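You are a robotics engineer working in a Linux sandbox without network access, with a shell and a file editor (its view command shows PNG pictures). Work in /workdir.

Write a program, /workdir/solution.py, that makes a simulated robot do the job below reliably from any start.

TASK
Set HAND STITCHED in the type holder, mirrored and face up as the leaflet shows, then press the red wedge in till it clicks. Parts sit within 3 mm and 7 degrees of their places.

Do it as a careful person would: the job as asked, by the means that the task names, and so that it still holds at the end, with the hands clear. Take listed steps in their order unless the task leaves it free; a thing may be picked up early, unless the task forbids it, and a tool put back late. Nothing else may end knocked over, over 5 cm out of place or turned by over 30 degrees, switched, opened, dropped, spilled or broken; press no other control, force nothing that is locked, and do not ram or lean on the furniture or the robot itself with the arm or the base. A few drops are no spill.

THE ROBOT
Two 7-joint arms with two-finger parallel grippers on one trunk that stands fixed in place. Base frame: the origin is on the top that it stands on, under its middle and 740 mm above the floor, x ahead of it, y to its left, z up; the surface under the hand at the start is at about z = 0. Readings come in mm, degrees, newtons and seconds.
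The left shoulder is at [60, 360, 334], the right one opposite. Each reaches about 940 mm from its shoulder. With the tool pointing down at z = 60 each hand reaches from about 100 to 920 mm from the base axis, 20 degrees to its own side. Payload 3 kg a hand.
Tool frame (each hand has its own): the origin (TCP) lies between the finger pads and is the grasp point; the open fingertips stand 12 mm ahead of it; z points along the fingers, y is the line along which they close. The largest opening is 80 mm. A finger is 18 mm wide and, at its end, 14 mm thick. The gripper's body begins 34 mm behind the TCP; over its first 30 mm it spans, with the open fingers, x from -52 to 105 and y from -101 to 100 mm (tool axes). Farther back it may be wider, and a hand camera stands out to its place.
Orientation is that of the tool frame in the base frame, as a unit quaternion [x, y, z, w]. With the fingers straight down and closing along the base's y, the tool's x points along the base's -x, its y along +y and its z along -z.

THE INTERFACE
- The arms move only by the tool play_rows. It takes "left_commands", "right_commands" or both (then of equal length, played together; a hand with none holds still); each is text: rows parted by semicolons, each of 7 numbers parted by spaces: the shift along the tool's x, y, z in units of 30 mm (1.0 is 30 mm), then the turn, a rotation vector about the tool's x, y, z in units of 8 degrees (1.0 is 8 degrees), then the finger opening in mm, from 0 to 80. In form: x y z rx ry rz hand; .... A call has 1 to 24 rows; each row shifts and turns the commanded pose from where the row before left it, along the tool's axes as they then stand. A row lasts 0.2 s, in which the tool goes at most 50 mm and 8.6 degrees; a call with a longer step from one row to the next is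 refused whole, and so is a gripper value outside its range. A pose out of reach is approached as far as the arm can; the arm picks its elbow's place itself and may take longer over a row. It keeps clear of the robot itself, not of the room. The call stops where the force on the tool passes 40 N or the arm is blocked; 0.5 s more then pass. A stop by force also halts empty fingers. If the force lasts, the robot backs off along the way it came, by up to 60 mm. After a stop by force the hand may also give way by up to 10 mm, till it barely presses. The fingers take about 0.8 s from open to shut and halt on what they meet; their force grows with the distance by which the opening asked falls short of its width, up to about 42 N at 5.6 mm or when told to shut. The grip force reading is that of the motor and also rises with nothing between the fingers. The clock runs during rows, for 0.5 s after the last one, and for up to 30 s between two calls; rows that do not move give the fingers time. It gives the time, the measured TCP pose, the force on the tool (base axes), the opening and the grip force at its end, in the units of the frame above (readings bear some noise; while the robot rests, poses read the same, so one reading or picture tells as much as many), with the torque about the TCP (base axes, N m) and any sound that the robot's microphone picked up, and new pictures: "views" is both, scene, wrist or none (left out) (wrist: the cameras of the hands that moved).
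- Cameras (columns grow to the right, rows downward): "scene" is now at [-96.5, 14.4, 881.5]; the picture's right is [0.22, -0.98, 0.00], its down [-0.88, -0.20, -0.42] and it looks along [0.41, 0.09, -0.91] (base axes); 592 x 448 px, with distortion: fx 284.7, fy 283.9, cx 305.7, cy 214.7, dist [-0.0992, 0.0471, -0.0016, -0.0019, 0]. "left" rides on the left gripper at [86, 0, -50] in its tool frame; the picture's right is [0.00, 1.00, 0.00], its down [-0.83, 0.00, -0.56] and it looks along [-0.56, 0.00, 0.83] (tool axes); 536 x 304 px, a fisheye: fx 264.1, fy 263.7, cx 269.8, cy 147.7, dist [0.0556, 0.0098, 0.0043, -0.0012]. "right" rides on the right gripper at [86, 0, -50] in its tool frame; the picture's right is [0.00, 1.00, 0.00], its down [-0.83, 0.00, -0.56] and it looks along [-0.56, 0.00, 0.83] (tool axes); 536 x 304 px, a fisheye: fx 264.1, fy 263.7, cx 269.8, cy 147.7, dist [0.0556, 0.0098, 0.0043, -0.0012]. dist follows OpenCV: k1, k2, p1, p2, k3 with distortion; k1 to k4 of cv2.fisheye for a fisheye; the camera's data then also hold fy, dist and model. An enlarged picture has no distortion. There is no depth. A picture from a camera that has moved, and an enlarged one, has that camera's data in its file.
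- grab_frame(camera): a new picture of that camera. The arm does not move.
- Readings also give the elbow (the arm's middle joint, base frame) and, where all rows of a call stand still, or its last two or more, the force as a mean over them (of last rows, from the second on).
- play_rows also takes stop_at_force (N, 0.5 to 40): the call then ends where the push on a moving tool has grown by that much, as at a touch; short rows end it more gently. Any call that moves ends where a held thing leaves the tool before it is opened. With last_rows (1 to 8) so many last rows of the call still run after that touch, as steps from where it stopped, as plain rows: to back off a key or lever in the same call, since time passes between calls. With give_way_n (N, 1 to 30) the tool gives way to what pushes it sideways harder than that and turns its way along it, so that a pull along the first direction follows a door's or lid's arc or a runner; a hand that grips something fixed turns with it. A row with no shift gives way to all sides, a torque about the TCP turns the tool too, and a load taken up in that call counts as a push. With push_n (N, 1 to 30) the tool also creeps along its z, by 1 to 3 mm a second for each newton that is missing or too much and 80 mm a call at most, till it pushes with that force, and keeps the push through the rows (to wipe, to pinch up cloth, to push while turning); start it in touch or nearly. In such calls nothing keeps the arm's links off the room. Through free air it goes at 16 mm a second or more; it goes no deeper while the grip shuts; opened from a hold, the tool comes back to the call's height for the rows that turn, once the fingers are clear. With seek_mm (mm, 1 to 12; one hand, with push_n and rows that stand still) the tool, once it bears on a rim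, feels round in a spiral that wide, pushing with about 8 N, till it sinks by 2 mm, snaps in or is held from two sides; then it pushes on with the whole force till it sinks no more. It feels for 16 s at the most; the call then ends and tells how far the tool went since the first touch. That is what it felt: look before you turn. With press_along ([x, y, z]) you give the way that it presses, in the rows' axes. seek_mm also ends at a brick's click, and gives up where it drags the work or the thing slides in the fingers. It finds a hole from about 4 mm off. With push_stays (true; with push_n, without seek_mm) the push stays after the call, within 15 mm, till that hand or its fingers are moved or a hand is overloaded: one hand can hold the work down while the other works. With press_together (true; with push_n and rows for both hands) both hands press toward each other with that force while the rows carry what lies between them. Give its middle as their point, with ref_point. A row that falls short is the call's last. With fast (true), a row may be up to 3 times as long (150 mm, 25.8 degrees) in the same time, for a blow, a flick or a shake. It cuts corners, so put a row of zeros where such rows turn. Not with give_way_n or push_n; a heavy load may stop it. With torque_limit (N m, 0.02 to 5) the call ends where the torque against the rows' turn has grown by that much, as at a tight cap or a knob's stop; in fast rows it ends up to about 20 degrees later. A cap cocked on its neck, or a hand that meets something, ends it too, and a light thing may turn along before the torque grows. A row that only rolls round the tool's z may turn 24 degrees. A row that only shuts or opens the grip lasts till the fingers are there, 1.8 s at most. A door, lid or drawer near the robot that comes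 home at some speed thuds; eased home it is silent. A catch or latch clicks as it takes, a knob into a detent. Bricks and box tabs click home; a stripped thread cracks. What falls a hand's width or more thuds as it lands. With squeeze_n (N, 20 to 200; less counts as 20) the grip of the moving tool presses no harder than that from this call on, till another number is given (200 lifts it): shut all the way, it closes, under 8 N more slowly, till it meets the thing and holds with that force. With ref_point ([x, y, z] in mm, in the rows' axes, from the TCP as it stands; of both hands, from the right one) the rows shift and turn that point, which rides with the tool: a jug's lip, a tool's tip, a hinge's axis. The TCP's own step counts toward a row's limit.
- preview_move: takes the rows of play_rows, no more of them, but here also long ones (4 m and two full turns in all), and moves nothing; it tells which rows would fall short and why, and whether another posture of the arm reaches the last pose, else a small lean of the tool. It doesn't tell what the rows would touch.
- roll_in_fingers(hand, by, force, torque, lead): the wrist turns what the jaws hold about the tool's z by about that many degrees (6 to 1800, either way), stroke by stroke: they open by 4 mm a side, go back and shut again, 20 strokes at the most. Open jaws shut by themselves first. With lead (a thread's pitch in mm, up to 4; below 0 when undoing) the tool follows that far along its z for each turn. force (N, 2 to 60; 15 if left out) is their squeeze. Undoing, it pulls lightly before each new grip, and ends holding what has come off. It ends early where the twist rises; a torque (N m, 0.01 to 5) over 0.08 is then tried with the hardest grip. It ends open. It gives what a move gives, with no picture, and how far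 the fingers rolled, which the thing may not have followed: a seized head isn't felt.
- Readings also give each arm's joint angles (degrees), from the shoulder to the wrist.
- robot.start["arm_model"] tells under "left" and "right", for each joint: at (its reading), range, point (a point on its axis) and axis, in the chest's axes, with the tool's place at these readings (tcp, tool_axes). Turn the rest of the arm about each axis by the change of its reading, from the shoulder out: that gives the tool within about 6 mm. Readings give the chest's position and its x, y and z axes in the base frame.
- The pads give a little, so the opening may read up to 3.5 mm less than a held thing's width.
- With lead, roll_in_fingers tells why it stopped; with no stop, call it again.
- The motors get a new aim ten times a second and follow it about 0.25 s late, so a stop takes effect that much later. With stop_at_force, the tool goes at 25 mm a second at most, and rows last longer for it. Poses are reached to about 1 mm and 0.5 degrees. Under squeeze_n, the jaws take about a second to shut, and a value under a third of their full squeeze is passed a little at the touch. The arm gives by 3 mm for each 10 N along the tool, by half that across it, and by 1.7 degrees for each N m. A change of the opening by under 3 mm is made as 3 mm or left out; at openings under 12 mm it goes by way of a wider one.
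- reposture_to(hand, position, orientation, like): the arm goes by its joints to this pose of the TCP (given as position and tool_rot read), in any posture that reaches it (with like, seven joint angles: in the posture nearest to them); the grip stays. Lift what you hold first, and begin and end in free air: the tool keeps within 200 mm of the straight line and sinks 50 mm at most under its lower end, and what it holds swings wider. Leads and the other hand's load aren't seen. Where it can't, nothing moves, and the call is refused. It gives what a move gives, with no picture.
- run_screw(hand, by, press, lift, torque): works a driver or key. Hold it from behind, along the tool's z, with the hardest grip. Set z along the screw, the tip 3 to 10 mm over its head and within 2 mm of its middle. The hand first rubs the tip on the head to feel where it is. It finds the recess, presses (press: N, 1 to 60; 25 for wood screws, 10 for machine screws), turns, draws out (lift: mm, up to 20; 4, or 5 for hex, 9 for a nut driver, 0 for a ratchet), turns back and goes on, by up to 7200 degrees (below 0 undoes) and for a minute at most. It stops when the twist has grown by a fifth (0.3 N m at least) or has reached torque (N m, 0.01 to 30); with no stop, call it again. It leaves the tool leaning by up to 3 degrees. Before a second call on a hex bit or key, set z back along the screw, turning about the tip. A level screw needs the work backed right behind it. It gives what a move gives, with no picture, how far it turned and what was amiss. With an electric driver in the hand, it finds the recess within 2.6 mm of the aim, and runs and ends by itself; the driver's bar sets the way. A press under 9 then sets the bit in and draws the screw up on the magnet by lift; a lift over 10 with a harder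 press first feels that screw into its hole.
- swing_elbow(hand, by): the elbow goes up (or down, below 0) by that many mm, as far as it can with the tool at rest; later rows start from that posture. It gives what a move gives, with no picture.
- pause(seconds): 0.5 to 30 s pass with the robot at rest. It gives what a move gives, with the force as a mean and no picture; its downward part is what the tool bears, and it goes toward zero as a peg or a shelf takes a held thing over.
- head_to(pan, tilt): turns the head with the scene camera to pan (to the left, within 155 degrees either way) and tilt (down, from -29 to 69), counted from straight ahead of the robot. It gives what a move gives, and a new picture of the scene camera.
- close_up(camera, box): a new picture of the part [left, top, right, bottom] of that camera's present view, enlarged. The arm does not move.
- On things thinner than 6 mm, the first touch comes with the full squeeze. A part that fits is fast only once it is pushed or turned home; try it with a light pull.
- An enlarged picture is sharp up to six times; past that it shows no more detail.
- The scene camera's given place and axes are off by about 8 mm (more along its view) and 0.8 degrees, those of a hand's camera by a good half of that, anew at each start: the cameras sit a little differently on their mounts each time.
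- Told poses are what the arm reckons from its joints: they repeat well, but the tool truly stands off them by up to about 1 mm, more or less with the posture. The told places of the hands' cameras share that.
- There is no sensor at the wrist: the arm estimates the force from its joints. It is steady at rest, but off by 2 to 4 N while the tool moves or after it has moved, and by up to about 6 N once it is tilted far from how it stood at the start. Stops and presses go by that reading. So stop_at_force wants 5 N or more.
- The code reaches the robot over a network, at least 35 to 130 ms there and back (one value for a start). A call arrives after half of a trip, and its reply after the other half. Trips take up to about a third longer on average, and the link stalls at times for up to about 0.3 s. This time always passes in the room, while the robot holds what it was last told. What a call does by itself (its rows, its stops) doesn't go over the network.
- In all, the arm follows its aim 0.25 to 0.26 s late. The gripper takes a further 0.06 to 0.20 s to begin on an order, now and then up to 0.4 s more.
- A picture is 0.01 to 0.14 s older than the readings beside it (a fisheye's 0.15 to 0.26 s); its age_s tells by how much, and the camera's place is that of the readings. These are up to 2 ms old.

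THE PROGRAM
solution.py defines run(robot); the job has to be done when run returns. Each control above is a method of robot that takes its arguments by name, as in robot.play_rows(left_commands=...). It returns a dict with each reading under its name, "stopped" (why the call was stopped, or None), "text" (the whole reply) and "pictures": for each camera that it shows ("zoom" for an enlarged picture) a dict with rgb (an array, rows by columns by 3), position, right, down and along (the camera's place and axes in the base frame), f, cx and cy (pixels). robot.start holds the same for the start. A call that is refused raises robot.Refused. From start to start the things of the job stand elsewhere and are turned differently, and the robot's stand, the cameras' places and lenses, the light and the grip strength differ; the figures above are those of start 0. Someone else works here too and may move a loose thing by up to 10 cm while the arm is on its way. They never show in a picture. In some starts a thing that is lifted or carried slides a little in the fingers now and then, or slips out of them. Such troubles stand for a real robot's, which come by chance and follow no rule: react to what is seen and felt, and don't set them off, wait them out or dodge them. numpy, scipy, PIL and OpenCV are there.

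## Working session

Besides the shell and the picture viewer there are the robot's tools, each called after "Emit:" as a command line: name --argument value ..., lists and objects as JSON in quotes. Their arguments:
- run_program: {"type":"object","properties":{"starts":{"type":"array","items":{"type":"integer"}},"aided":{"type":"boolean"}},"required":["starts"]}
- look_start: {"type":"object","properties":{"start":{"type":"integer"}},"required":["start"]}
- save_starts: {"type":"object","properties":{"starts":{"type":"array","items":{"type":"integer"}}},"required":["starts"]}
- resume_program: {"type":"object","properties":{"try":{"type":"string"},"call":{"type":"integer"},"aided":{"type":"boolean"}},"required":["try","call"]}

Start 0 reads:
t: 0.0
left_position: [539.0, 210.3, 251.3]
left_tool_rot: [0.001, 1.0, 0.0, 0.0]
left_contact_force: [0.0, 0.0, 0.0]
left_wrist_torque: [0.0, 0.0, 0.0]
left_finger_gap: 80.0
left_grip_force: 0.1
left_joint angles: [12.9, -1.8, 4.4, 133.6, 0.2, 48.2, 17.1]
left_elbow: [129.2, 337.8, 652.1]
right_position: [607.9, -233.1, 266.9]
right_tool_rot: [0.0, 1.0, 0.0, 0.0]
right_contact_force: [0.0, 0.0, 0.0]
right_wrist_torque: [0.0, 0.0, 0.0]
right_finger_gap: 80.0
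right_grip_force: 0.0
right_joint angles: [7.6, 6.6, 5.6, 120.4, -0.8, 53.1, 13.6]
right_elbow: [176.1, -337.2, 639.1]
chest position: [-0.2, 0.1, 334.2]
chest axes: [[1.0, 0.0, 0.0], [0.0, 1.0, 0.0], [0.0, 0.0, 1.0]]
head pan, tilt: [12.8, 65.0]
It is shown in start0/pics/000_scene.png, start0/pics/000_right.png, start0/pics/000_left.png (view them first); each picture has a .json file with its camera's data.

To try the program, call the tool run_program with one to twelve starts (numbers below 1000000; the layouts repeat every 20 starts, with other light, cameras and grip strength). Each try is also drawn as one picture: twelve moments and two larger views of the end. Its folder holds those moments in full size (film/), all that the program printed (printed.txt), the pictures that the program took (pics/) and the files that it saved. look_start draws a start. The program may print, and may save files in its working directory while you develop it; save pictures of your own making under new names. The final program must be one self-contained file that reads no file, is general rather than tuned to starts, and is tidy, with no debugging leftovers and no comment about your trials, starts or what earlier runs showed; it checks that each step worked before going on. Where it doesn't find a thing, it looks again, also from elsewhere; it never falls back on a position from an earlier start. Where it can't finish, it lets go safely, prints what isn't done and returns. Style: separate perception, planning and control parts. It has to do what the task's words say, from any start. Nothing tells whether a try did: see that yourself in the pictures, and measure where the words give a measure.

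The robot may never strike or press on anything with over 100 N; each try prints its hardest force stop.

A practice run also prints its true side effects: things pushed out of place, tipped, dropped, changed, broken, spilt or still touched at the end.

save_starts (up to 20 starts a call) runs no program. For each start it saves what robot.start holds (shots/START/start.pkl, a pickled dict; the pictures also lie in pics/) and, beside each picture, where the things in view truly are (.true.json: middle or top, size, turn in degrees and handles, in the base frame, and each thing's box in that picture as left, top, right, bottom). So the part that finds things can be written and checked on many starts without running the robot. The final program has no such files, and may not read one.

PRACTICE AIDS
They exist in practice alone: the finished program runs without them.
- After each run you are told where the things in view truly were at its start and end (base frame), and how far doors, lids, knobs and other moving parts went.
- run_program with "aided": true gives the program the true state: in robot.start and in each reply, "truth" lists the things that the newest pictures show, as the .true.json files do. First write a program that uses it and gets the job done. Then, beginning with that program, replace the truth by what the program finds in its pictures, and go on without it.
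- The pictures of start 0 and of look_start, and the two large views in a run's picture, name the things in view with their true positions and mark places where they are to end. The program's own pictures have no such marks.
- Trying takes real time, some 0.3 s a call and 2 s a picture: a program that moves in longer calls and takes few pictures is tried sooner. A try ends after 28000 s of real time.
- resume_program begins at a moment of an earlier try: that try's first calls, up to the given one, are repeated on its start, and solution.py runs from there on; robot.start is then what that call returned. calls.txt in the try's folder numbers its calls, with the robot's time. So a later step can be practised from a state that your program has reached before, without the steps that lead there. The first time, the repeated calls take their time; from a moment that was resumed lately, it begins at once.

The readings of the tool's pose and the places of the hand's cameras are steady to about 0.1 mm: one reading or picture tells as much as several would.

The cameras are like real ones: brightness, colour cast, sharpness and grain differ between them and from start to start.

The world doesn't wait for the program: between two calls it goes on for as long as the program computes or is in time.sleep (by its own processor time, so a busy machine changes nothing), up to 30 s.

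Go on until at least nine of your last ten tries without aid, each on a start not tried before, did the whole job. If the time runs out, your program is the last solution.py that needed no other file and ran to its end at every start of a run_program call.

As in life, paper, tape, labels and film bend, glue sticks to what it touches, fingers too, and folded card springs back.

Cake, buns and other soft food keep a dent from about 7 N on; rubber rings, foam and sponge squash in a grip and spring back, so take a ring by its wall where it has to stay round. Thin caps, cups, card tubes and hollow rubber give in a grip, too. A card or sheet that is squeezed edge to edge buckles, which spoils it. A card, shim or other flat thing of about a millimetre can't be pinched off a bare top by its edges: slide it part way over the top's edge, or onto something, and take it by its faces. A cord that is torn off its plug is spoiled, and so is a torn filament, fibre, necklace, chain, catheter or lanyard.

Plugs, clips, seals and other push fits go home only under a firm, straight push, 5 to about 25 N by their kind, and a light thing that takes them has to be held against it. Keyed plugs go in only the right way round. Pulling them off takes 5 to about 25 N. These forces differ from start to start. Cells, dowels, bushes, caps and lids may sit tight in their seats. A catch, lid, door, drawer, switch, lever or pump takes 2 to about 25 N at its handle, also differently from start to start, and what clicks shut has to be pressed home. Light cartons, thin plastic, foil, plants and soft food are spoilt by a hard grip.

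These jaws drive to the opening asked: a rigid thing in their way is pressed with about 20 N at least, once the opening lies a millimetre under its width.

```bash
cd /workdir && ls -laR . | head -50 && cat start0/pics/*.json; nproc; python3 -V; python3 -c "import cv2, numpy, scipy, PIL; print(cv2.__version__, numpy.__version__, scipy.__version__, PIL.__version__)"
```

```text
.:
total 16
drwxr-xr-x  4 agent agent 4096 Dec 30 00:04 .
drwxr-xr-x 22 root  root  4096 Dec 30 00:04 ..
drwxr-xr-x  2 agent agent 4096 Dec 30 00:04 pics
drwxr-xr-x  3 agent agent 4096 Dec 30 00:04 start0

./pics:
total 8
drwxr-xr-x 2 agent agent 4096 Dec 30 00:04 .
drwxr-xr-x 4 agent agent 4096 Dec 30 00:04 ..

./start0:
total 12
drwxr-xr-x 3 agent agent 4096 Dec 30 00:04 .
drwxr-xr-x 4 agent agent 4096 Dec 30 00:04 ..
drwxr-xr-x 2 agent agent 4096 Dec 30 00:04 pics

./start0/pics:
total 876
drwxr-xr-x 2 agent agent   4096 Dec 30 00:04 .
drwxr-xr-x 3 agent agent   4096 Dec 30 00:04 ..
-rw-r--r-- 1 agent agent    268 Jan  1  1970 000_left.json
-rw-r--r-- 1 agent agent 195640 Jan  1  1970 000_left.png
-rw-r--r-- 1 agent agent    270 Jan  1  1970 000_right.json
-rw-r--r-- 1 agent agent 247367 Jan  1  1970 000_right.png
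-rw-r--r-- 1 agent agent    272 Jan  1  1970 000_scene.json
-rw-r--r-- 1 agent agent 429433 Jan  1  1970 000_scene.png
{"position": [452.7, 209.7, 301.6], "right": [0.0016, 1.0, -0.0007], "down": [0.8265, -0.0009, 0.5629], "along": [0.5629, -0.0015, -0.8265], "f": 264.1, "cx": 269.8, "cy": 147.7, "fy": 263.7, "dist": [0.0556, 0.0098, 0.0043, -0.0012], "model": "fisheye", "age_s": 0.2}{"position": [521.9, -232.0, 316.8], "right": [0.0002, 1.0, -0.0008], "down": [0.8275, 0.0003, 0.5613], "along": [0.5613, -0.0008, -0.8275], "f": 264.1, "cx": 269.8, "cy": 147.7, "fy": 263.7, "dist": [0.0556, 0.0098, 0.0043, -0.0012], "model": "fisheye", "age_s": 0.212}{"position": [-96.5, 14.4, 881.5], "right": [0.2218, -0.9751, 0.0], "down": [-0.884, -0.2011, -0.422], "along": [0.4115, 0.0936, -0.9066], "f": 284.7, "cx": 305.7, "cy": 214.7, "fy": 283.9, "dist": [-0.0992, 0.0471, -0.0016, -0.0019, 0], "model": "radial", "age_s": 0.046}2
Python 3.13.15
4.12.0 2.3.5 1.16.1 12.3.0
```

View /workdir/start0/pics/000_scene.png

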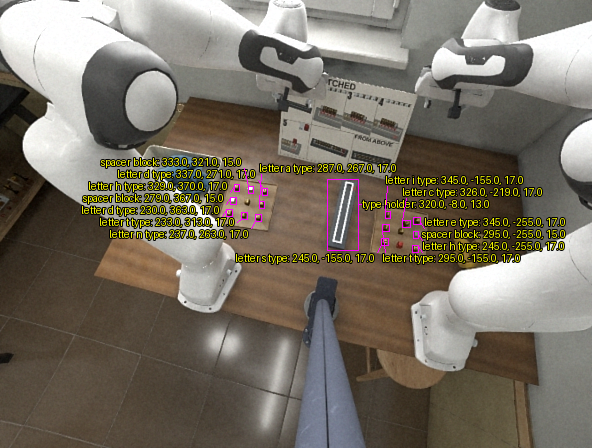

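View /workdir/start0/pics/000_right.png

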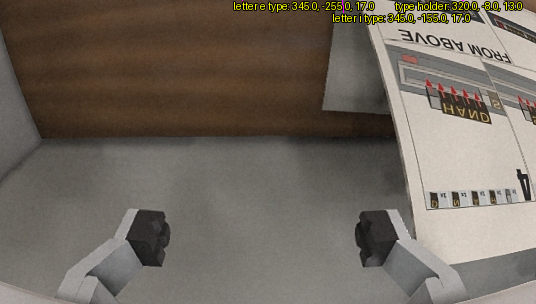

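View /workdir/start0/pics/000_left.png

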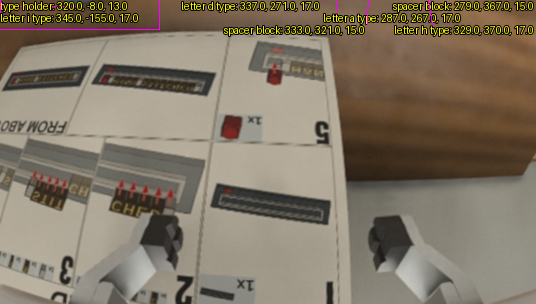

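Emit:
save_starts --starts '[0,1,2,3,4,5,6,7,8,9,10,11,12,13,14,15,16,17,18,19]'

```text
shots/0: start.pkl, pics/000_scene.true.json, pics/000_right.true.json, pics/000_left.true.json
shots/1: start.pkl, pics/000_scene.true.json, pics/000_right.true.json, pics/000_left.true.json
shots/2: start.pkl, pics/000_scene.true.json, pics/000_right.true.json, pics/000_left.true.json
shots/3: start.pkl, pics/000_scene.true.json, pics/000_right.true.json, pics/000_left.true.json
shots/4: start.pkl, pics/000_scene.true.json, pics/000_right.true.json, pics/000_left.true.json
shots/5: start.pkl, pics/000_scene.true.json, pics/000_right.true.json, pics/000_left.true.json
shots/6: start.pkl, pics/000_scene.true.json, pics/000_right.true.json, pics/000_left.true.json
shots/7: start.pkl, pics/000_scene.true.json, pics/000_right.true.json, pics/000_left.true.json
shots/8: start.pkl, pics/000_scene.true.json, pics/000_right.true.json, pics/000_left.true.json
shots/9: start.pkl, pics/000_scene.true.json, pics/000_right.true.json, pics/000_left.true.json
shots/10: start.pkl, pics/000_scene.true.json, pics/000_right.true.json, pics/000_left.true.json
shots/11: start.pkl, pics/000_scene.true.json, pics/000_right.true.json, pics/000_left.true.json
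shots/12: start.pkl, pics/000_scene.true.json, pics/000_right.true.json, pics/000_left.true.json
shots/13: start.pkl, pics/000_scene.true.json, pics/000_right.true.json, pics/000_left.true.json
shots/14: start.pkl, pics/000_scene.true.json, pics/000_right.true.json, pics/000_left.true.json
shots/15: start.pkl, pics/000_scene.true.json, pics/000_right.true.json, pics/000_left.true.json
shots/16: start.pkl, pics/000_scene.true.json, pics/000_right.true.json, pics/000_left.true.json
shots/17: start.pkl, pics/000_scene.true.json, pics/000_right.true.json, pics/000_left.true.json
shots/18: start.pkl, pics/000_scene.true.json, pics/000_right.true.json, pics/000_left.true.json
shots/19: start.pkl, pics/000_scene.true.json, pics/000_right.true.json, pics/000_left.true.json
```

Emit:
look_start --start 1

```text
t: 0.0
left_position: [522.7, 422.2, 289.6]
left_tool_rot: [0.0, 1.0, 0.0, 0.0]
left_contact_force: [0.0, 0.0, 0.0]
left_wrist_torque: [0.0, 0.0, 0.0]
left_finger_gap: 80.0
left_grip_force: 0.1
left_joint angles: [-8.7, -10.8, 1.0, 137.5, 0.2, 53.2, -7.9]
left_elbow: [81.9, 361.9, 660.0]
right_position: [630.4, -61.7, 315.8]
right_tool_rot: [-0.002, 1.0, -0.001, 0.0]
right_contact_force: [0.0, 0.0, 0.0]
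right_wrist_torque: [0.0, 0.0, 0.0]
right_finger_gap: 80.0
right_grip_force: 0.0
right_joint angles: [24.7, 17.4, 3.4, 97.7, -1.2, 65.0, 28.2]
right_elbow: [214.9, -282.9, 611.1]
chest position: [-0.1, 0.2, 334.1]
chest axes: [[1.0, 0.0, 0.0], [0.0, 1.0, 0.0], [0.0, 0.0, 1.0]]
pictures: runs/002_start1/pics/000_scene.png, runs/002_start1/pics/000_right.png, runs/002_start1/pics/000_left.png
```

```bash
cd /workdir && cat shots/0/pics/000_scene.true.json; echo; cat shots/1/pics/000_scene.true.json; python3 -c "
import pickle
d=pickle.load(open('shots/0/start.pkl','rb'))
for k,v in d.items():
    if k!='pictures': print(k, repr(v)[:3000])
for k,v in d['pictures'].items():
    print(k,{a:(b if a!='rgb' else b.shape) for a,b in v.items()})
"
```

```text
{"time_s": 0.0, "things": [{"name": "type holder", "centre": [320.0, -8.0, 13.0], "size": [255.0, 56.0, 25.0], "yaw": -1.0, "tilt": 0, "foot_top_z": [0.0, 25.0], "box": [327, 179, 358, 250]}, {"name": "spacer block", "centre": [295.0, -255.0, 15.0], "size": [11.0, 16.0, 20.0], "yaw": -87.0, "tilt": 0, "foot_top_z": [5.0, 25.0], "box": [413, 231, 418, 238]}, {"name": "letter d type", "centre": [230.0, 363.0, 17.0], "size": [14.0, 16.0, 23.0], "yaw": -84.0, "tilt": 0, "foot_top_z": [5.0, 28.0], "box": [226, 209, 232, 216]}, {"name": "letter e type", "centre": [345.0, -255.0, 17.0], "size": [14.0, 16.0, 23.0], "yaw": -90.0, "tilt": 0, "foot_top_z": [5.0, 28.0], "box": [413, 217, 420, 224]}, {"name": "letter h type", "centre": [245.0, -255.0, 17.0], "size": [14.0, 16.0, 23.0], "yaw": 92.0, "tilt": 0, "foot_top_z": [5.0, 28.0], "box": [412, 245, 418, 252]}, {"name": "letter c type", "centre": [326.0, -219.0, 17.0], "size": [14.0, 16.0, 23.0], "yaw": -61.0, "tilt": 0, "foot_top_z": [5.0, 28.0], "box": [402, 220, 410, 227]}, {"name":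 "letter t type", "centre": [295.0, -155.0, 17.0], "size": [14.0, 16.0, 23.0], "yaw": -95.0, "tilt": 0, "foot_top_z": [5.0, 28.0], "box": [382, 224, 389, 231]}, {"name": "letter i type", "centre": [345.0, -155.0, 17.0], "size": [9.0, 16.0, 23.0], "yaw": -96.0, "tilt": 0, "foot_top_z": [5.0, 28.0], "box": [385, 211, 390, 218]}, {"name": "letter t type", "centre": [233.0, 313.0, 17.0], "size": [14.0, 16.0, 23.0], "yaw": -86.0, "tilt": 0, "foot_top_z": [5.0, 28.0], "box": [241, 212, 247, 219]}, {"name": "letter s type", "centre": [245.0, -155.0, 17.0], "size": [14.0, 16.0, 23.0], "yaw": -88.0, "tilt": 0, "foot_top_z": [5.0, 28.0], "box": [381, 238, 388, 245]}, {"name": "spacer block", "centre": [279.0, 367.0, 15.0], "size": [11.0, 16.0, 20.0], "yaw": -80.0, "tilt": 0, "foot_top_z": [5.0, 25.0], "box": [230, 197, 236, 204]}, {"name": "letter d type", "centre": [337.0, 271.0, 17.0], "size": [14.0, 16.0, 23.0], "yaw": -82.0, "tilt": 0, "foot_top_z": [5.0, 28.0], "box": [262, 188, 267, 195]}, {"name": "letter n type", "centre": [237.0, 263.0, 17.0], "size": [14.0, 16.0, 23.0], "yaw": 97.0, "tilt": 0, "foot_top_z": [5.0, 28.0], "box": [255, 214, 261, 221]}, {"name": "letter a type", "centre": [287.0, 267.0, 17.0], "size": [14.0, 16.0, 23.0], "yaw": -80.0, "tilt": 0, "foot_top_z": [5.0, 28.0], "box": [259, 201, 264, 208]}, {"name": "letter h type", "centre": [329.0, 370.0, 17.0], "size": [14.0, 16.0, 23.0], "yaw": -80.0, "tilt": 0, "foot_top_z": [5.0, 28.0], "box": [234, 184, 239, 191]}, {"name": "spacer block", "centre": [333.0, 321.0, 15.0], "size": [11.0, 16.0, 20.0], "yaw": 3.0, "tilt": 0, "foot_top_z": [5.0, 25.0], "box": [248, 186, 253, 193]}]}
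{"time_s": 0.0, "things": [{"name": "type holder", "centre": [309.0, 96.0, 13.0], "size": [255.0, 56.0, 25.0], "yaw": 161.0, "tilt": 0, "foot_top_z": [0.0, 25.0], "box": [134, 202, 172, 210]}, {"name": "letter e type", "centre": [344.0, -154.0, 17.0], "size": [14.0, 16.0, 23.0], "yaw": -90.0, "tilt": 0, "foot_top_z": [5.0, 28.0]}, {"name": "letter c type", "centre": [334.0, -123.0, 17.0], "size": [14.0, 16.0, 23.0], "yaw": 29.0, "tilt": 0, "foot_top_z": [5.0, 28.0]}, {"name": "letter i type", "centre": [333.0, -55.0, 17.0], "size": [9.0, 16.0, 23.0], "yaw": 130.0, "tilt": 0, "foot_top_z": [5.0, 28.0]}, {"name": "spacer block", "centre": [283.0, 434.0, 15.0], "size": [11.0, 16.0, 20.0], "yaw": -85.0, "tilt": 0, "foot_top_z": [5.0, 25.0]}, {"name": "letter d type", "centre": [333.0, 334.0, 17.0], "size": [14.0, 16.0, 23.0], "yaw": -87.0, "tilt": 0, "foot_top_z": [5.0, 28.0]}, {"name": "letter a type", "centre": [283.0, 334.0, 17.0], "size": [14.0, 16.0, 23.0], "yaw": -85.0, "tilt": 0, "foot_top_z": [5.0, 28.0]}, {"name": "letter h type", "centre": [333.0, 434.0, 17.0], "size": [14.0, 16.0, 23.0], "yaw": -85.0, "tilt": 0, "foot_top_z": [5.0, 28.0]}, {"name": "spacer block", "centre": [333.0, 384.0, 15.0], "size": [11.0, 16.0, 20.0], "yaw": -2.0, "tilt": 0, "foot_top_z": [5.0, 25.0]}, {"name": "type leaflet", "centre": [581.0, 247.0, 133.0], "size": [420.0, 193.0, 265.0], "yaw": -91.0, "tilt": 0, "foot_top_z": [0.0, 265.0], "box": [57, 171, 129, 246]}, {"name": "letter p type", "centre": [283.0, 384.0, 17.0], "size": [14.0, 16.0, 23.0], "yaw": -95.0, "tilt": 0, "foot_top_z": [5.0, 28.0]}, {"name": "first type case", "centre": [283.0, 384.0, 5.0], "size": [180.0, 180.0, 10.0], "yaw": -90.0, "tilt": 0, "foot_top_z": [0.0, 10.0], "box": [128, 221, 166, 240]}, {"name": "blue t-shirt",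 "centre": [303.0, 686.0, 34.0], "corners": [[271.0, 791.0, 11.0], [190.0, 727.0, 17.0], [308.0, 565.0, 17.0], [397.0, 706.0, 6.0]], "top_z": 103.0, "own_corners": [[191.0, 720.0, 9.0], [298.0, 628.0, 6.0], [312.0, 643.0, 18.0], [264.0, 761.0, 5.0]], "lies_open": 0.19, "neck": [366.0, 657.0, 9.0], "box": [106, 245, 148, 277]}, {"name": "shallow basket", "centre": [295.0, 678.0, 35.0], "size": [290.0, 220.0, 70.0], "yaw": -90.0, "tilt": 0, "foot_top_z": [0.0, 70.0], "box": [94, 236, 159, 289]}]}stopped None
text 't: 0.0\nleft_position: [539.0, 210.3, 251.3]\nleft_tool_rot: [0.001, 1.0, 0.0, 0.0]\nleft_contact_force: [0.0, 0.0, 0.0]\nleft_wrist_torque: [0.0, 0.0, 0.0]\nleft_finger_gap: 80.0\nleft_grip_force: 0.1\nleft_joint angles: [12.9, -1.8, 4.4, 133.6, 0.2, 48.2, 17.1]\nleft_elbow: [129.2, 337.8, 652.1]\nright_position: [607.9, -233.1, 266.9]\nright_tool_rot: [0.0, 1.0, 0.0, 0.0]\nright_contact_force: [0.0, 0.0, 0.0]\nright_wrist_torque: [0.0, 0.0, 0.0]\nright_finger_gap: 80.0\nright_grip_force: 0.0\nright_joint angles: [7.6, 6.6, 5.6, 120.4, -0.8, 53.1, 13.6]\nright_elbow: [176.1, -337.2, 639.1]\nchest position: [-0.2, 0.1, 334.2]\nchest axes: [[1.0, 0.0, 0.0], [0.0, 1.0, 0.0], [0.0, 0.0, 1.0]]\nhead pan, tilt: [12.8, 65.0]'
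t 0.0
left_position [539.0, 210.3, 251.3]
left_tool_rot [0.001, 1.0, 0.0, 0.0]
left_contact_force [0.0, 0.0, 0.0]
left_wrist_torque [0.0, 0.0, 0.0]
left_finger_gap 80.0
left_grip_force 0.1
left_joint angles [12.9, -1.8, 4.4, 133.6, 0.2, 48.2, 17.1]
left_elbow [129.2, 337.8, 652.1]
right_position [607.9, -233.1, 266.9]
right_tool_rot [0.0, 1.0, 0.0, 0.0]
right_contact_force [0.0, 0.0, 0.0]
right_wrist_torque [0.0, 0.0, 0.0]
right_finger_gap 80.0
right_grip_force 0.0
right_joint angles [7.6, 6.6, 5.6, 120.4, -0.8, 53.1, 13.6]
right_elbow [176.1, -337.2, 639.1]
chest position [-0.2, 0.1, 334.2]
chest axes [[1.0, 0.0, 0.0], [0.0, 1.0, 0.0], [0.0, 0.0, 1.0]]
head pan, tilt [12.8, 65.0]
arm_model {'left': {'at': [12.9, -1.81, 4.43, 133.57, 0.19, 48.19, 17.12], 'range': [[-164.0, 164.0], [-99.0, 99.0], [-164.0, 164.0], [6.0, 174.0], [-164.0, 164.0], [-33.0, 179.0], [-209.0, 119.0]], 'point': [[60.0, 360.0, 0.0], [60.0, 360.0, 0.0], [50.3, 362.2, 315.9], [129.0, 337.7, 318.5], [455.0, 236.4, 124.3], [455.0, 236.4, 124.3], [539.1, 210.4, 17.3]], 'axis': [[0.0, 0.0, -1.0], [0.2233, 0.9748, 0.0], [0.0308, -0.007, -0.9995], [0.2979, 0.9546, 0.0024], [-0.7125, 0.2207, 0.666], [0.2958, 0.9553, -0.0001], [-0.0007, 0.0003, 1.0]], 'slides': [False, False, False, False, False, False, False], 'tcp': [539.2, 210.3, -82.7], 'tool_axes': [[-1.0, 0.0015, -0.0007], [0.0015, 1.0, -0.0003], [0.0007, -0.0003, -1.0]]}, 'right': {'at': [7.58, 6.58, 5.57, 120.35, -0.8, 53.13, 13.61], 'range': [[-164.0, 164.0], [-99.0, 99.0], [-164.0, 164.0], [6.0, 174.0], [-164.0, 164.0], [-33.0, 179.0], [-209.0, 119.0]], 'point': [[60.0, -360.0, 0.0], [60.0, -360.0, 0.0], [95.9, -355.2, 314.0], [175.7, -336.5, 304.5], [522.6, -253.8, 139.9], [522.6, -253.8, 139.9], [608.1, -233.1, 32.9]], 'axis': [[0.0, 0.0, 1.0], [-0.132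, 0.9913, 0.0], [0.1136, 0.0151, 0.9934], [-0.227, 0.9738, 0.0111], [0.7773, 0.188, -0.6004], [-0.2352, 0.972, -0.0001], [-0.0006, -0.0002, -1.0]], 'slides': [False, False, False, False, False, False, False], 'tcp': [608.0, -233.1, -67.1], 'tool_axes': [[-1.0, 0.0002, 0.0006], [0.0002, 1.0, -0.0002], [-0.0006, -0.0002, -1.0]]}}
scene {'position': array([-96.5,  14.4, 881.5]), 'right': array([ 0.2218, -0.9751,  0.    ]), 'down': array([-0.884 , -0.2011, -0.422 ]), 'along': array([ 0.4115,  0.0936, -0.9066]), 'f': 284.7, 'cx': 305.7, 'cy': 214.7, 'fy': 283.9, 'dist': array([-0.0992,  0.0471, -0.0016, -0.0019,  0.    ]), 'model': 'radial', 'age_s': 0.046, 'rgb': (448, 592, 3)}
right {'position': array([ 521.9, -232. ,  316.8]), 'right': array([ 2.e-04,  1.e+00, -8.e-04]), 'down': array([8.275e-01, 3.000e-04, 5.613e-01]), 'along': array([ 5.613e-01, -8.000e-04, -8.275e-01]), 'f': 264.1, 'cx': 269.8, 'cy': 147.7, 'fy': 263.7, 'dist': array([ 0.0556,  0.0098,  0.0043, -0.0012]), 'model': 'fisheye', 'age_s': 0.212, 'rgb': (304, 536, 3)}
left {'position': array([452.7, 209.7, 301.6]), 'right': array([ 1.6e-03,  1.0e+00, -7.0e-04]), 'down': array([ 0.8265, -0.0009,  0.5629]), 'along': array([ 0.5629, -0.0015, -0.8265]), 'f': 264.1, 'cx': 269.8, 'cy': 147.7, 'fy': 263.7, 'dist': array([ 0.0556,  0.0098,  0.0043, -0.0012]), 'model': 'fisheye', 'age_s': 0.2, 'rgb': (304, 536, 3)}
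```

View /workdir/runs/002_start1/pics/000_scene.png

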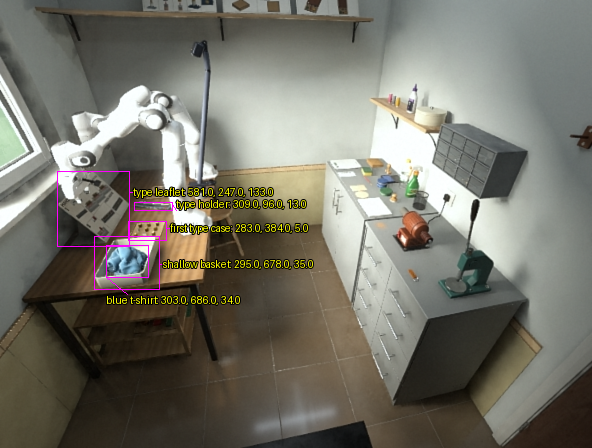

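```bash
cd /workdir && cat > tools_list.py <<'E'
import pickle, json, numpy as np, cv2
ims=[]
for s in range(20):
    d=pickle.load(open(f'shots/{s}/start.pkl','rb'))
    p=d['pictures']['scene']
    print('==',s,'cam',p['position'],p['along'],p['f'],p['rgb'].shape,p['model'],d.get('head pan, tilt'),'L',d['left_position'],'R',d['right_position'], d['chest position'], list(d['pictures']))
    for c in ('left','right'):
        q=d['pictures'][c]; print('   ',c,q['f'],q['rgb'].shape,q['model'],q['position']-np.array(d[c+'_position']),q['along'])
    th={}
    for c in ('scene','left','right'):
        for t in json.load(open(f'shots/{s}/pics/000_{c}.true.json'))['things']:
            th[(t['name'],tuple(t['centre']))]=t
    for k,t in sorted(th.items()):
        print('     ',t['name'],t['centre'],t.get('size'),t.get('yaw'),t.get('tilt'))
E
python3 tools_list.py > list.txt; grep -A2 '==' list.txt
```

```text
== 0 cam [-96.5  14.4 881.5] [ 0.4115  0.0936 -0.9066] 284.7 (448, 592, 3) radial [12.8, 65.0] L [539.0, 210.3, 251.3] R [607.9, -233.1, 266.9] [-0.2, 0.1, 334.2] ['scene', 'right', 'left']
    left 264.1 (304, 536, 3) fisheye [-86.3  -0.6  50.3] [ 0.5629 -0.0015 -0.8265]
    right 264.1 (304, 536, 3) fisheye [-86.    1.1  49.9] [ 5.613e-01 -8.000e-04 -8.275e-01]
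--
== 1 cam [-332.8 1907.7 1050.1] [-0.1571 -0.8217 -0.5478] 295.3 (448, 592, 3) radial None L [522.7, 422.2, 289.6] R [630.4, -61.7, 315.8] [-0.1, 0.2, 334.1] ['scene', 'right', 'left']
    left 264.1 (304, 536, 3) fisheye [-85.4  -0.8  50.1] [ 0.5639  0.0009 -0.8259]
    right 264.1 (304, 536, 3) fisheye [-87.4   0.5  49.7] [ 0.5635  0.0009 -0.8262]
--
== 2 cam [-92.6   3.4 883.6] [ 0.4499  0.0224 -0.8928] 319.3 (448, 592, 3) radial [2.8, 63.2] L [553.1, 223.4, 251.1] R [565.6, -157.3, 291.1] [0.0, 0.1, 333.8] ['scene', 'right', 'left']
    left 264.1 (304, 536, 3) fisheye [-86.6  -0.5  50.4] [ 5.625e-01 -1.000e-04 -8.268e-01]
    right 264.1 (304, 536, 3) fisheye [-85.3   1.3  50.1] [ 5.622e-01 -5.000e-04 -8.270e-01]
--
== 3 cam [-95.5  -1.5 881.1] [ 0.4166 -0.0099 -0.909 ] 257.1 (448, 592, 3) radial [-1.4, 65.4] L [507.1, 237.8, 294.9] R [612.0, -179.3, 290.6] [0.1, 0.0, 334.0] ['scene', 'right', 'left']
    left 264.1 (304, 536, 3) fisheye [-86.7   0.4  50.4] [ 0.5629 -0.0011 -0.8265]
    right 264.1 (304, 536, 3) fisheye [-85.4  -0.9  50.1] [ 5.621e-01 -1.000e-04 -8.271e-01]
--
== 4 cam [-1066.1  1791.2   827. ] [ 0.2448 -0.8186 -0.5195] 351.5 (448, 592, 3) radial None L [518.5, 427.0, 283.5] R [611.6, -174.9, 324.6] [0.0, 0.1, 333.8] ['scene', 'right', 'left']
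    left 264.1 (304, 536, 3) fisheye [-85.5   0.6  50.7] [ 5.621e-01  5.000e-04 -8.271e-01]
    right 264.1 (304, 536, 3) fisheye [-86.6  -0.8  50.2] [ 0.5628  0.001  -0.8266]
--
== 5 cam [-1168.7  2083.7   926.4] [ 0.3013 -0.8324 -0.4651] 468.2 (448, 592, 3) radial None L [517.0, 436.6, 264.9] R [469.4, -122.6, 257.9] [0.0, 0.2, 334.0] ['scene', 'right', 'left']
    left 264.1 (304, 536, 3) fisheye [-86.1   0.4  50.3] [ 5.614e-01  8.000e-04 -8.276e-01]
    right 264.1 (304, 536, 3) fisheye [-85.8  -0.9  50.3] [ 5.621e-01  1.000e-04 -8.271e-01]
--
== 6 cam [-1161.   -313.   1394.5] [ 0.4628  0.523  -0.7157] 298.0 (448, 592, 3) radial None L [574.8, 218.3, 269.2] R [526.5, -251.3, 254.9] [0.1, 0.0, 333.9] ['scene', 'right', 'left']
    left 264.1 (304, 536, 3) fisheye [-86.8  -0.5  50.1] [ 5.618e-01 -4.000e-04 -8.272e-01]
    right 264.1 (304, 536, 3) fisheye [-85.6   1.2  49.9] [ 5.610e-01 -1.000e-04 -8.278e-01]
--
== 7 cam [-89.6   6.5 886.4] [ 0.484   0.0446 -0.8739] 271.1 (448, 592, 3) radial [5.3, 60.9] L [558.9, 277.4, 299.5] R [619.6, -109.7, 267.4] [-0.1, 0.2, 334.0] ['scene', 'right', 'left']
    left 264.1 (304, 536, 3) fisheye [-85.3   0.4  50.4] [ 0.5618 -0.0024 -0.8272]
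    right 264.1 (304, 536, 3) fisheye [-87.3  -0.5  50.1] [ 0.562  -0.0013 -0.8272]
--
== 8 cam [-1199.8  1952.1  1149. ] [ 0.2994 -0.7632 -0.5726] 532.7 (448, 592, 3) radial None L [483.9, 241.4, 269.9] R [570.0, -319.7, 247.1] [-0.0, 0.3, 334.0] ['scene', 'right', 'left']
    left 264.1 (304, 536, 3) fisheye [-85.8  -0.6  50.5] [ 5.614e-01  7.000e-04 -8.275e-01]
    right 264.1 (304, 536, 3) fisheye [-86.8   0.7  50.1] [ 5.619e-01  8.000e-04 -8.272e-01]
--
== 9 cam [-894.8 -352.2 1461.6] [ 0.297   0.5039 -0.8111] 306.3 (448, 592, 3) radial None L [502.3, 248.4, 282.3] R [471.7, -211.9, 280.4] [0.0, -0.0, 333.8] ['scene', 'right', 'left']
    left 264.1 (304, 536, 3) fisheye [-86.1   0.5  49.8] [ 5.644e-01 -6.000e-04 -8.255e-01]
    right 264.1 (304, 536, 3) fisheye [-85.9  -1.4  49.8] [ 5.623e-01 -1.000e-04 -8.270e-01]
--
== 10 cam [-1145.2  1963.8  1113.4] [ 0.2667 -0.7877 -0.5553] 507.0 (448, 592, 3) radial None L [492.4, 176.6, 322.9] R [565.8, -256.3, 260.9] [0.1, -0.1, 334.1] ['scene', 'right', 'left']
    left 264.1 (304, 536, 3) fisheye [-85.8   0.7  50.3] [ 0.5622 -0.0013 -0.827 ]
    right 264.1 (304, 536, 3) fisheye [-86.8  -0.8  49.8] [ 0.5639 -0.0011 -0.8259]
--
== 11 cam [-87.8  17.6 890. ] [ 0.5141  0.1255 -0.8485] 253.4 (448, 592, 3) radial [13.7, 58.0] L [615.5, 320.9, 322.2] R [515.8, -236.3, 334.5] [-0.1, 0.1, 334.1] ['scene', 'right', 'left']
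    left 264.1 (304, 536, 3) fisheye [-85.9   0.4  50.8] [ 0.5626 -0.0015 -0.8267]
    right 264.1 (304, 536, 3) fisheye [-86.4  -0.8  50.3] [ 0.5625 -0.0017 -0.8268]
--
== 12 cam [-938.3 1713.4 1024.1] [ 0.1527 -0.7669 -0.6233] 360.7 (448, 592, 3) radial None L [516.0, 216.6, 262.4] R [570.5, -291.4, 273.1] [-0.1, -0.0, 333.9] ['scene', 'right', 'left']
    left 264.1 (304, 536, 3) fisheye [-85.4   0.   50.3] [ 0.5626  0.0015 -0.8267]
    right 264.1 (304, 536, 3) fisheye [-86.6  -1.   49.8] [ 0.563   0.0012 -0.8264]
--
== 13 cam [-96.4  11.1 881.1] [ 0.4105  0.0715 -0.9091] 292.0 (448, 592, 3) radial [9.9, 65.4] L [612.4, 294.3, 243.7] R [569.8, -214.7, 260.9] [-0.1, 0.1, 334.2] ['scene', 'right', 'left']
    left 264.1 (304, 536, 3) fisheye [-87.2   0.   50.8] [ 0.5603  0.0014 -0.8283]
    right 264.1 (304, 536, 3) fisheye [-85.1   0.8  50. ] [ 0.5612  0.0011 -0.8277]
--
== 14 cam [-249.8 1884.8  974.6] [-0.2129 -0.8517 -0.4788] 312.3 (448, 592, 3) radial None L [480.6, 249.7, 287.2] R [633.7, -246.2, 352.7] [-0.1, 0.1, 333.8] ['scene', 'right', 'left']
    left 264.1 (304, 536, 3) fisheye [-85.8   0.6  50.5] [ 5.614e-01  6.000e-04 -8.275e-01]
    right 264.1 (304, 536, 3) fisheye [-86.3  -1.6  49.9] [ 0.5622  0.0019 -0.827 ]
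--
== 15 cam [-1040.8  1804.2   810.7] [ 0.2162 -0.8349 -0.5061] 352.5 (448, 592, 3) radial None L [484.4, 387.8, 275.1] R [581.6, -135.6, 330.9] [0.1, -0.0, 334.1] ['scene', 'right', 'left']
    left 264.1 (304, 536, 3) fisheye [-85.6  -0.5  50.7] [ 0.5617 -0.0028 -0.8274]
    right 264.1 (304, 536, 3) fisheye [-86.9   0.7  50.2] [ 0.5619 -0.0019 -0.8273]
--
== 16 cam [-998.9 1715.2 1066. ] [ 0.2084 -0.6991 -0.684 ] 354.5 (448, 592, 3) radial None L [500.5, 424.9, 345.5] R [570.1, -33.4, 322.5] [-0.1, 0.1, 333.9] ['scene', 'right', 'left']
    left 264.1 (304, 536, 3) fisheye [-85.5   0.6  50.1] [ 5.623e-01 -2.000e-04 -8.268e-01]
    right 264.1 (304, 536, 3) fisheye [-86.6  -1.2  50.1] [ 5.614e-01 -4.000e-04 -8.275e-01]
--
== 17 cam [-90.3  -1.5 885.5] [ 0.4753 -0.0098 -0.8798] 256.7 (448, 592, 3) radial [-1.2, 61.6] L [481.5, 247.7, 299.9] R [511.7, -177.1, 294.7] [0.1, 0.1, 334.1] ['scene', 'right', 'left']
    left 264.1 (304, 536, 3) fisheye [-85.8   0.7  50.5] [ 0.5636  0.0009 -0.8261]
    right 264.1 (304, 536, 3) fisheye [-86.2  -1.2  49.9] [ 0.5641  0.0012 -0.8257]
--
== 18 cam [-93.6  -8.2 883. ] [ 0.4396 -0.0546 -0.8965] 272.7 (448, 592, 3) radial [-7.1, 63.7] L [557.1, 64.4, 275.2] R [526.1, -450.8, 273.3] [0.1, -0.1, 333.9] ['scene', 'right', 'left']
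    left 264.1 (304, 536, 3) fisheye [-86.5   0.9  50.2] [ 5.638e-01 -8.000e-04 -8.259e-01]
    right 264.1 (304, 536, 3) fisheye [-85.8  -0.4  50.1] [ 5.634e-01 -2.000e-04 -8.262e-01]
--
== 19 cam [-99.1   1.1 878.3] [ 0.3754  0.0065 -0.9268] 333.2 (448, 592, 3) radial [1.0, 67.9] L [651.5, 0.5, 301.6] R [404.8, -378.3, 315.6] [0.0, 0.1, 334.2] ['scene', 'right', 'left']
    left 264.1 (304, 536, 3) fisheye [-86.6  -0.4  50.4] [ 0.5625  0.0017 -0.8268]
    right 264.1 (304, 536, 3) fisheye [-85.7   1.1  50.3] [ 0.5604 -0.     -0.8282]
```

```bash
cd /workdir && python3 -c "
import pickle, numpy as np, cv2
for k in range(4):
    ims=[]
    for s in range(k*6,min(20,k*6+6)):
        d=pickle.load(open(f'shots/{s}/start.pkl','rb'))
        im=d['pictures']['scene']['rgb'][:,:,::-1].copy()
        im=cv2.resize(im,(592,448))
        cv2.putText(im,str(s),(5,25),0,1,(0,255,255),2)
        ims.append(im)
    while len(ims)<6: ims.append(ims[0]*0)
    cv2.imwrite(f'm{k}.png',np.vstack([np.hstack(ims[:3]),np.hstack(ims[3:])]))
"
```

```text
(no output)
```

View /workdir/m0.png

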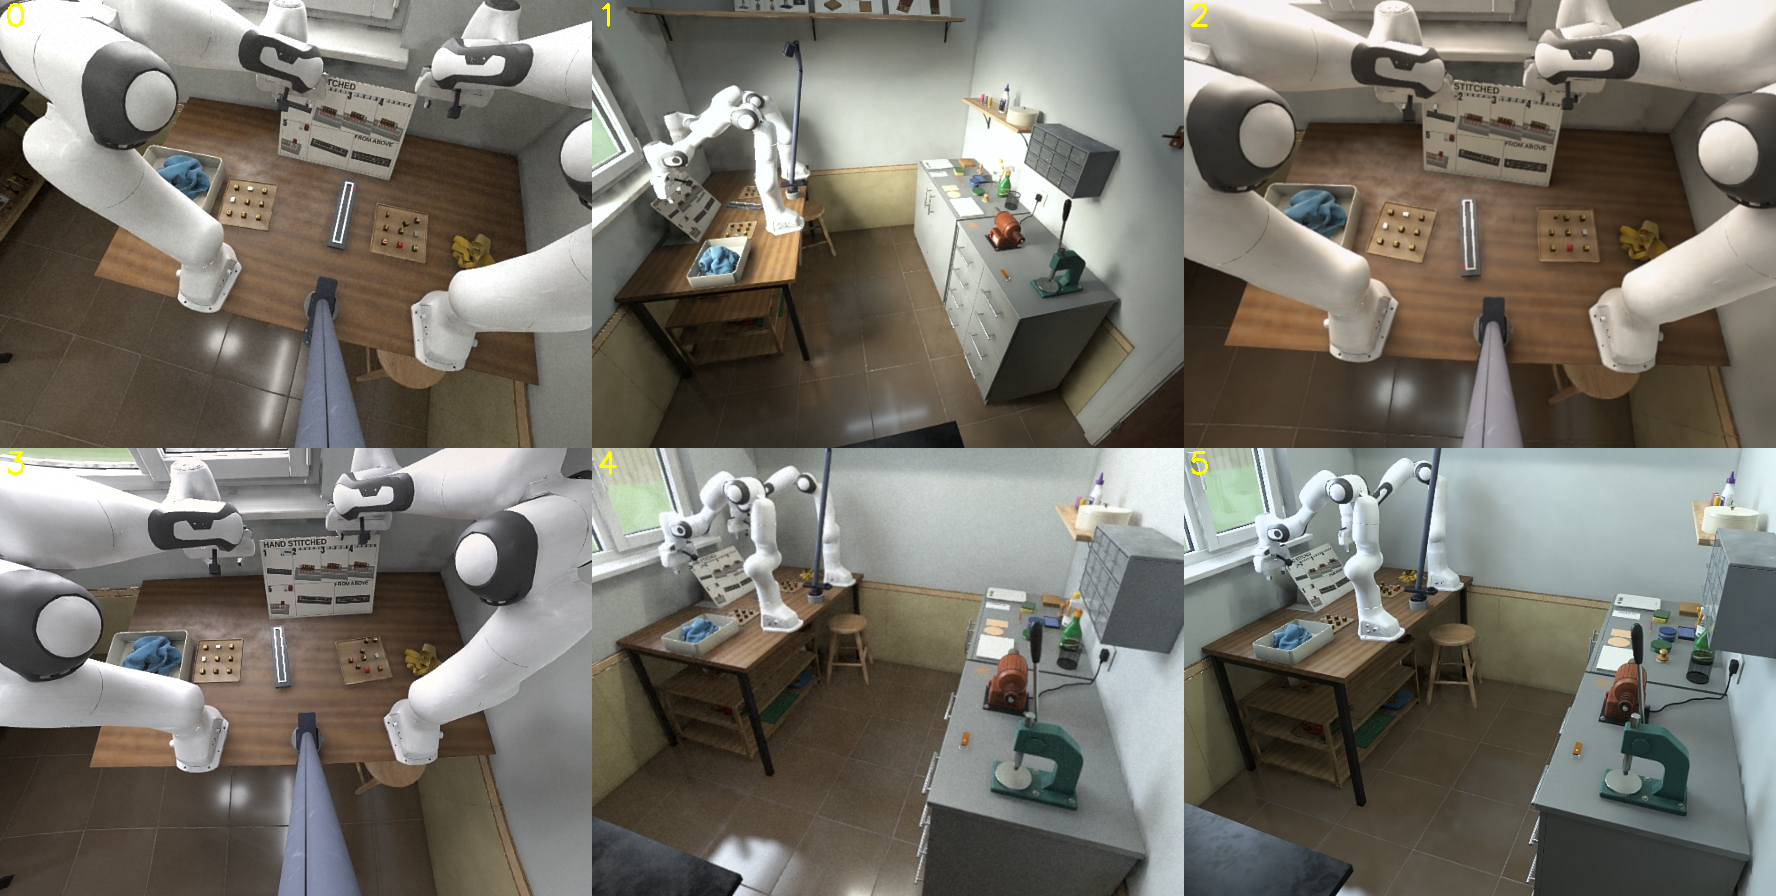

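```bash
cd /workdir && grep -v '^    \(left\|right\)' list.txt | grep -v 'letter\|spacer' | cut -c1-110
```

```text
== 0 cam [-96.5  14.4 881.5] [ 0.4115  0.0936 -0.9066] 284.7 (448, 592, 3) radial [12.8, 65.0] L [539.0, 210.3
      type holder [320.0, -8.0, 13.0] [255.0, 56.0, 25.0] -1.0 0
== 1 cam [-332.8 1907.7 1050.1] [-0.1571 -0.8217 -0.5478] 295.3 (448, 592, 3) radial None L [522.7, 422.2, 289
      blue t-shirt [303.0, 686.0, 34.0] None None None
      first type case [283.0, 384.0, 5.0] [180.0, 180.0, 10.0] -90.0 0
      shallow basket [295.0, 678.0, 35.0] [290.0, 220.0, 70.0] -90.0 0
      type holder [309.0, 96.0, 13.0] [255.0, 56.0, 25.0] 161.0 0
      type leaflet [581.0, 247.0, 133.0] [420.0, 193.0, 265.0] -91.0 0
== 2 cam [-92.6   3.4 883.6] [ 0.4499  0.0224 -0.8928] 319.3 (448, 592, 3) radial [2.8, 63.2] L [553.1, 223.4,
      type holder [278.0, 81.0, 13.0] [255.0, 56.0, 25.0] -174.0 0
== 3 cam [-95.5  -1.5 881.1] [ 0.4166 -0.0099 -0.909 ] 257.1 (448, 592, 3) radial [-1.4, 65.4] L [507.1, 237.8
      locking wedge [241.0, -226.0, 19.0] [16.0, 16.0, 28.0] 92.0 0
      type holder [316.0, 93.0, 13.0] [255.0, 56.0, 25.0] 6.0 0
== 4 cam [-1066.1  1791.2   827. ] [ 0.2448 -0.8186 -0.5195] 351.5 (448, 592, 3) radial None L [518.5, 427.0, 
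      blue t-shirt [303.0, 636.0, 34.0] None None None
      first type case [299.0, 356.0, 5.0] [180.0, 180.0, 10.0] -87.0 0
      type holder [301.0, 115.0, 13.0] [255.0, 56.0, 25.0] 147.0 0
      type leaflet [597.0, 80.0, 133.0] [420.0, 193.0, 265.0] -88.0 0
== 5 cam [-1168.7  2083.7   926.4] [ 0.3013 -0.8324 -0.4651] 468.2 (448, 592, 3) radial None L [517.0, 436.6, 
      type holder [261.0, 127.0, 13.0] [255.0, 56.0, 25.0] -60.0 0
== 6 cam [-1161.   -313.   1394.5] [ 0.4628  0.523  -0.7157] 298.0 (448, 592, 3) radial None L [574.8, 218.3, 
      first type case [296.0, 318.0, 5.0] [180.0, 180.0, 10.0] -84.0 0
      second type case [295.0, -205.0, 5.0] [180.0, 180.0, 10.0] -90.0 0
      type holder [255.0, 30.0, 13.0] [255.0, 56.0, 25.0] -134.0 0
      type leaflet [582.0, 99.0, 133.0] [420.0, 193.0, 265.0] -96.0 0
== 7 cam [-89.6   6.5 886.4] [ 0.484   0.0446 -0.8739] 271.1 (448, 592, 3) radial [5.3, 60.9] L [558.9, 277.4,
      type holder [314.0, 131.0, 13.0] [255.0, 56.0, 25.0] 166.0 0
== 8 cam [-1199.8  1952.1  1149. ] [ 0.2994 -0.7632 -0.5726] 532.7 (448, 592, 3) radial None L [483.9, 241.4, 
      first type case [290.0, 296.0, 5.0] [180.0, 180.0, 10.0] -90.0 0
      type holder [297.0, -25.0, 13.0] [255.0, 56.0, 25.0] 15.0 0
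      type leaflet [592.0, 40.0, 133.0] [420.0, 193.0, 265.0] -88.0 0
== 9 cam [-894.8 -352.2 1461.6] [ 0.297   0.5039 -0.8111] 306.3 (448, 592, 3) radial None L [502.3, 248.4, 282
      type holder [339.0, 65.0, 13.0] [255.0, 56.0, 25.0] -153.0 0
== 10 cam [-1145.2  1963.8  1113.4] [ 0.2667 -0.7877 -0.5553] 507.0 (448, 592, 3) radial None L [492.4, 176.6,
      type holder [310.0, 42.0, 13.0] [255.0, 56.0, 25.0] -177.0 0
== 11 cam [-87.8  17.6 890. ] [ 0.5141  0.1255 -0.8485] 253.4 (448, 592, 3) radial [13.7, 58.0] L [615.5, 320.
      type holder [295.0, 97.0, 13.0] [255.0, 56.0, 25.0] 153.0 0
== 12 cam [-938.3 1713.4 1024.1] [ 0.1527 -0.7669 -0.6233] 360.7 (448, 592, 3) radial None L [516.0, 216.6, 26
      type holder [321.0, -13.0, 13.0] [255.0, 56.0, 25.0] -15.0 0
      type leaflet [610.0, 81.0, 133.0] [420.0, 193.0, 265.0] -90.0 0
== 13 cam [-96.4  11.1 881.1] [ 0.4105  0.0715 -0.9091] 292.0 (448, 592, 3) radial [9.9, 65.4] L [612.4, 294.3
      type holder [312.0, 76.0, 13.0] [255.0, 56.0, 25.0] 53.0 0
== 14 cam [-249.8 1884.8  974.6] [-0.2129 -0.8517 -0.4788] 312.3 (448, 592, 3) radial None L [480.6, 249.7, 28
      type holder [300.0, 44.0, 13.0] [255.0, 56.0, 25.0] -44.0 0
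      type leaflet [583.0, 129.0, 133.0] [420.0, 193.0, 265.0] -95.0 0
== 15 cam [-1040.8  1804.2   810.7] [ 0.2162 -0.8349 -0.5061] 352.5 (448, 592, 3) radial None L [484.4, 387.8,
      first type case [307.0, 361.0, 5.0] [180.0, 180.0, 10.0] -90.0 0
      type holder [336.0, 145.0, 13.0] [255.0, 56.0, 25.0] 30.0 0
== 16 cam [-998.9 1715.2 1066. ] [ 0.2084 -0.6991 -0.684 ] 354.5 (448, 592, 3) radial None L [500.5, 424.9, 34
      type holder [247.0, 179.0, 13.0] [255.0, 56.0, 25.0] -40.0 0
      type leaflet [606.0, 180.0, 133.0] [420.0, 193.0, 265.0] -89.0 0
== 17 cam [-90.3  -1.5 885.5] [ 0.4753 -0.0098 -0.8798] 256.7 (448, 592, 3) radial [-1.2, 61.6] L [481.5, 247.
      type holder [290.0, 108.0, 13.0] [255.0, 56.0, 25.0] -32.0 0
== 18 cam [-93.6  -8.2 883. ] [ 0.4396 -0.0546 -0.8965] 272.7 (448, 592, 3) radial [-7.1, 63.7] L [557.1, 64.4
      type holder [348.0, -80.0, 13.0] [255.0, 56.0, 25.0] -133.0 0
== 19 cam [-99.1   1.1 878.3] [ 0.3754  0.0065 -0.9268] 333.2 (448, 592, 3) radial [1.0, 67.9] L [651.5, 0.5, 
      type holder [263.0, -63.0, 13.0] [255.0, 56.0, 25.0] -166.0 0
```

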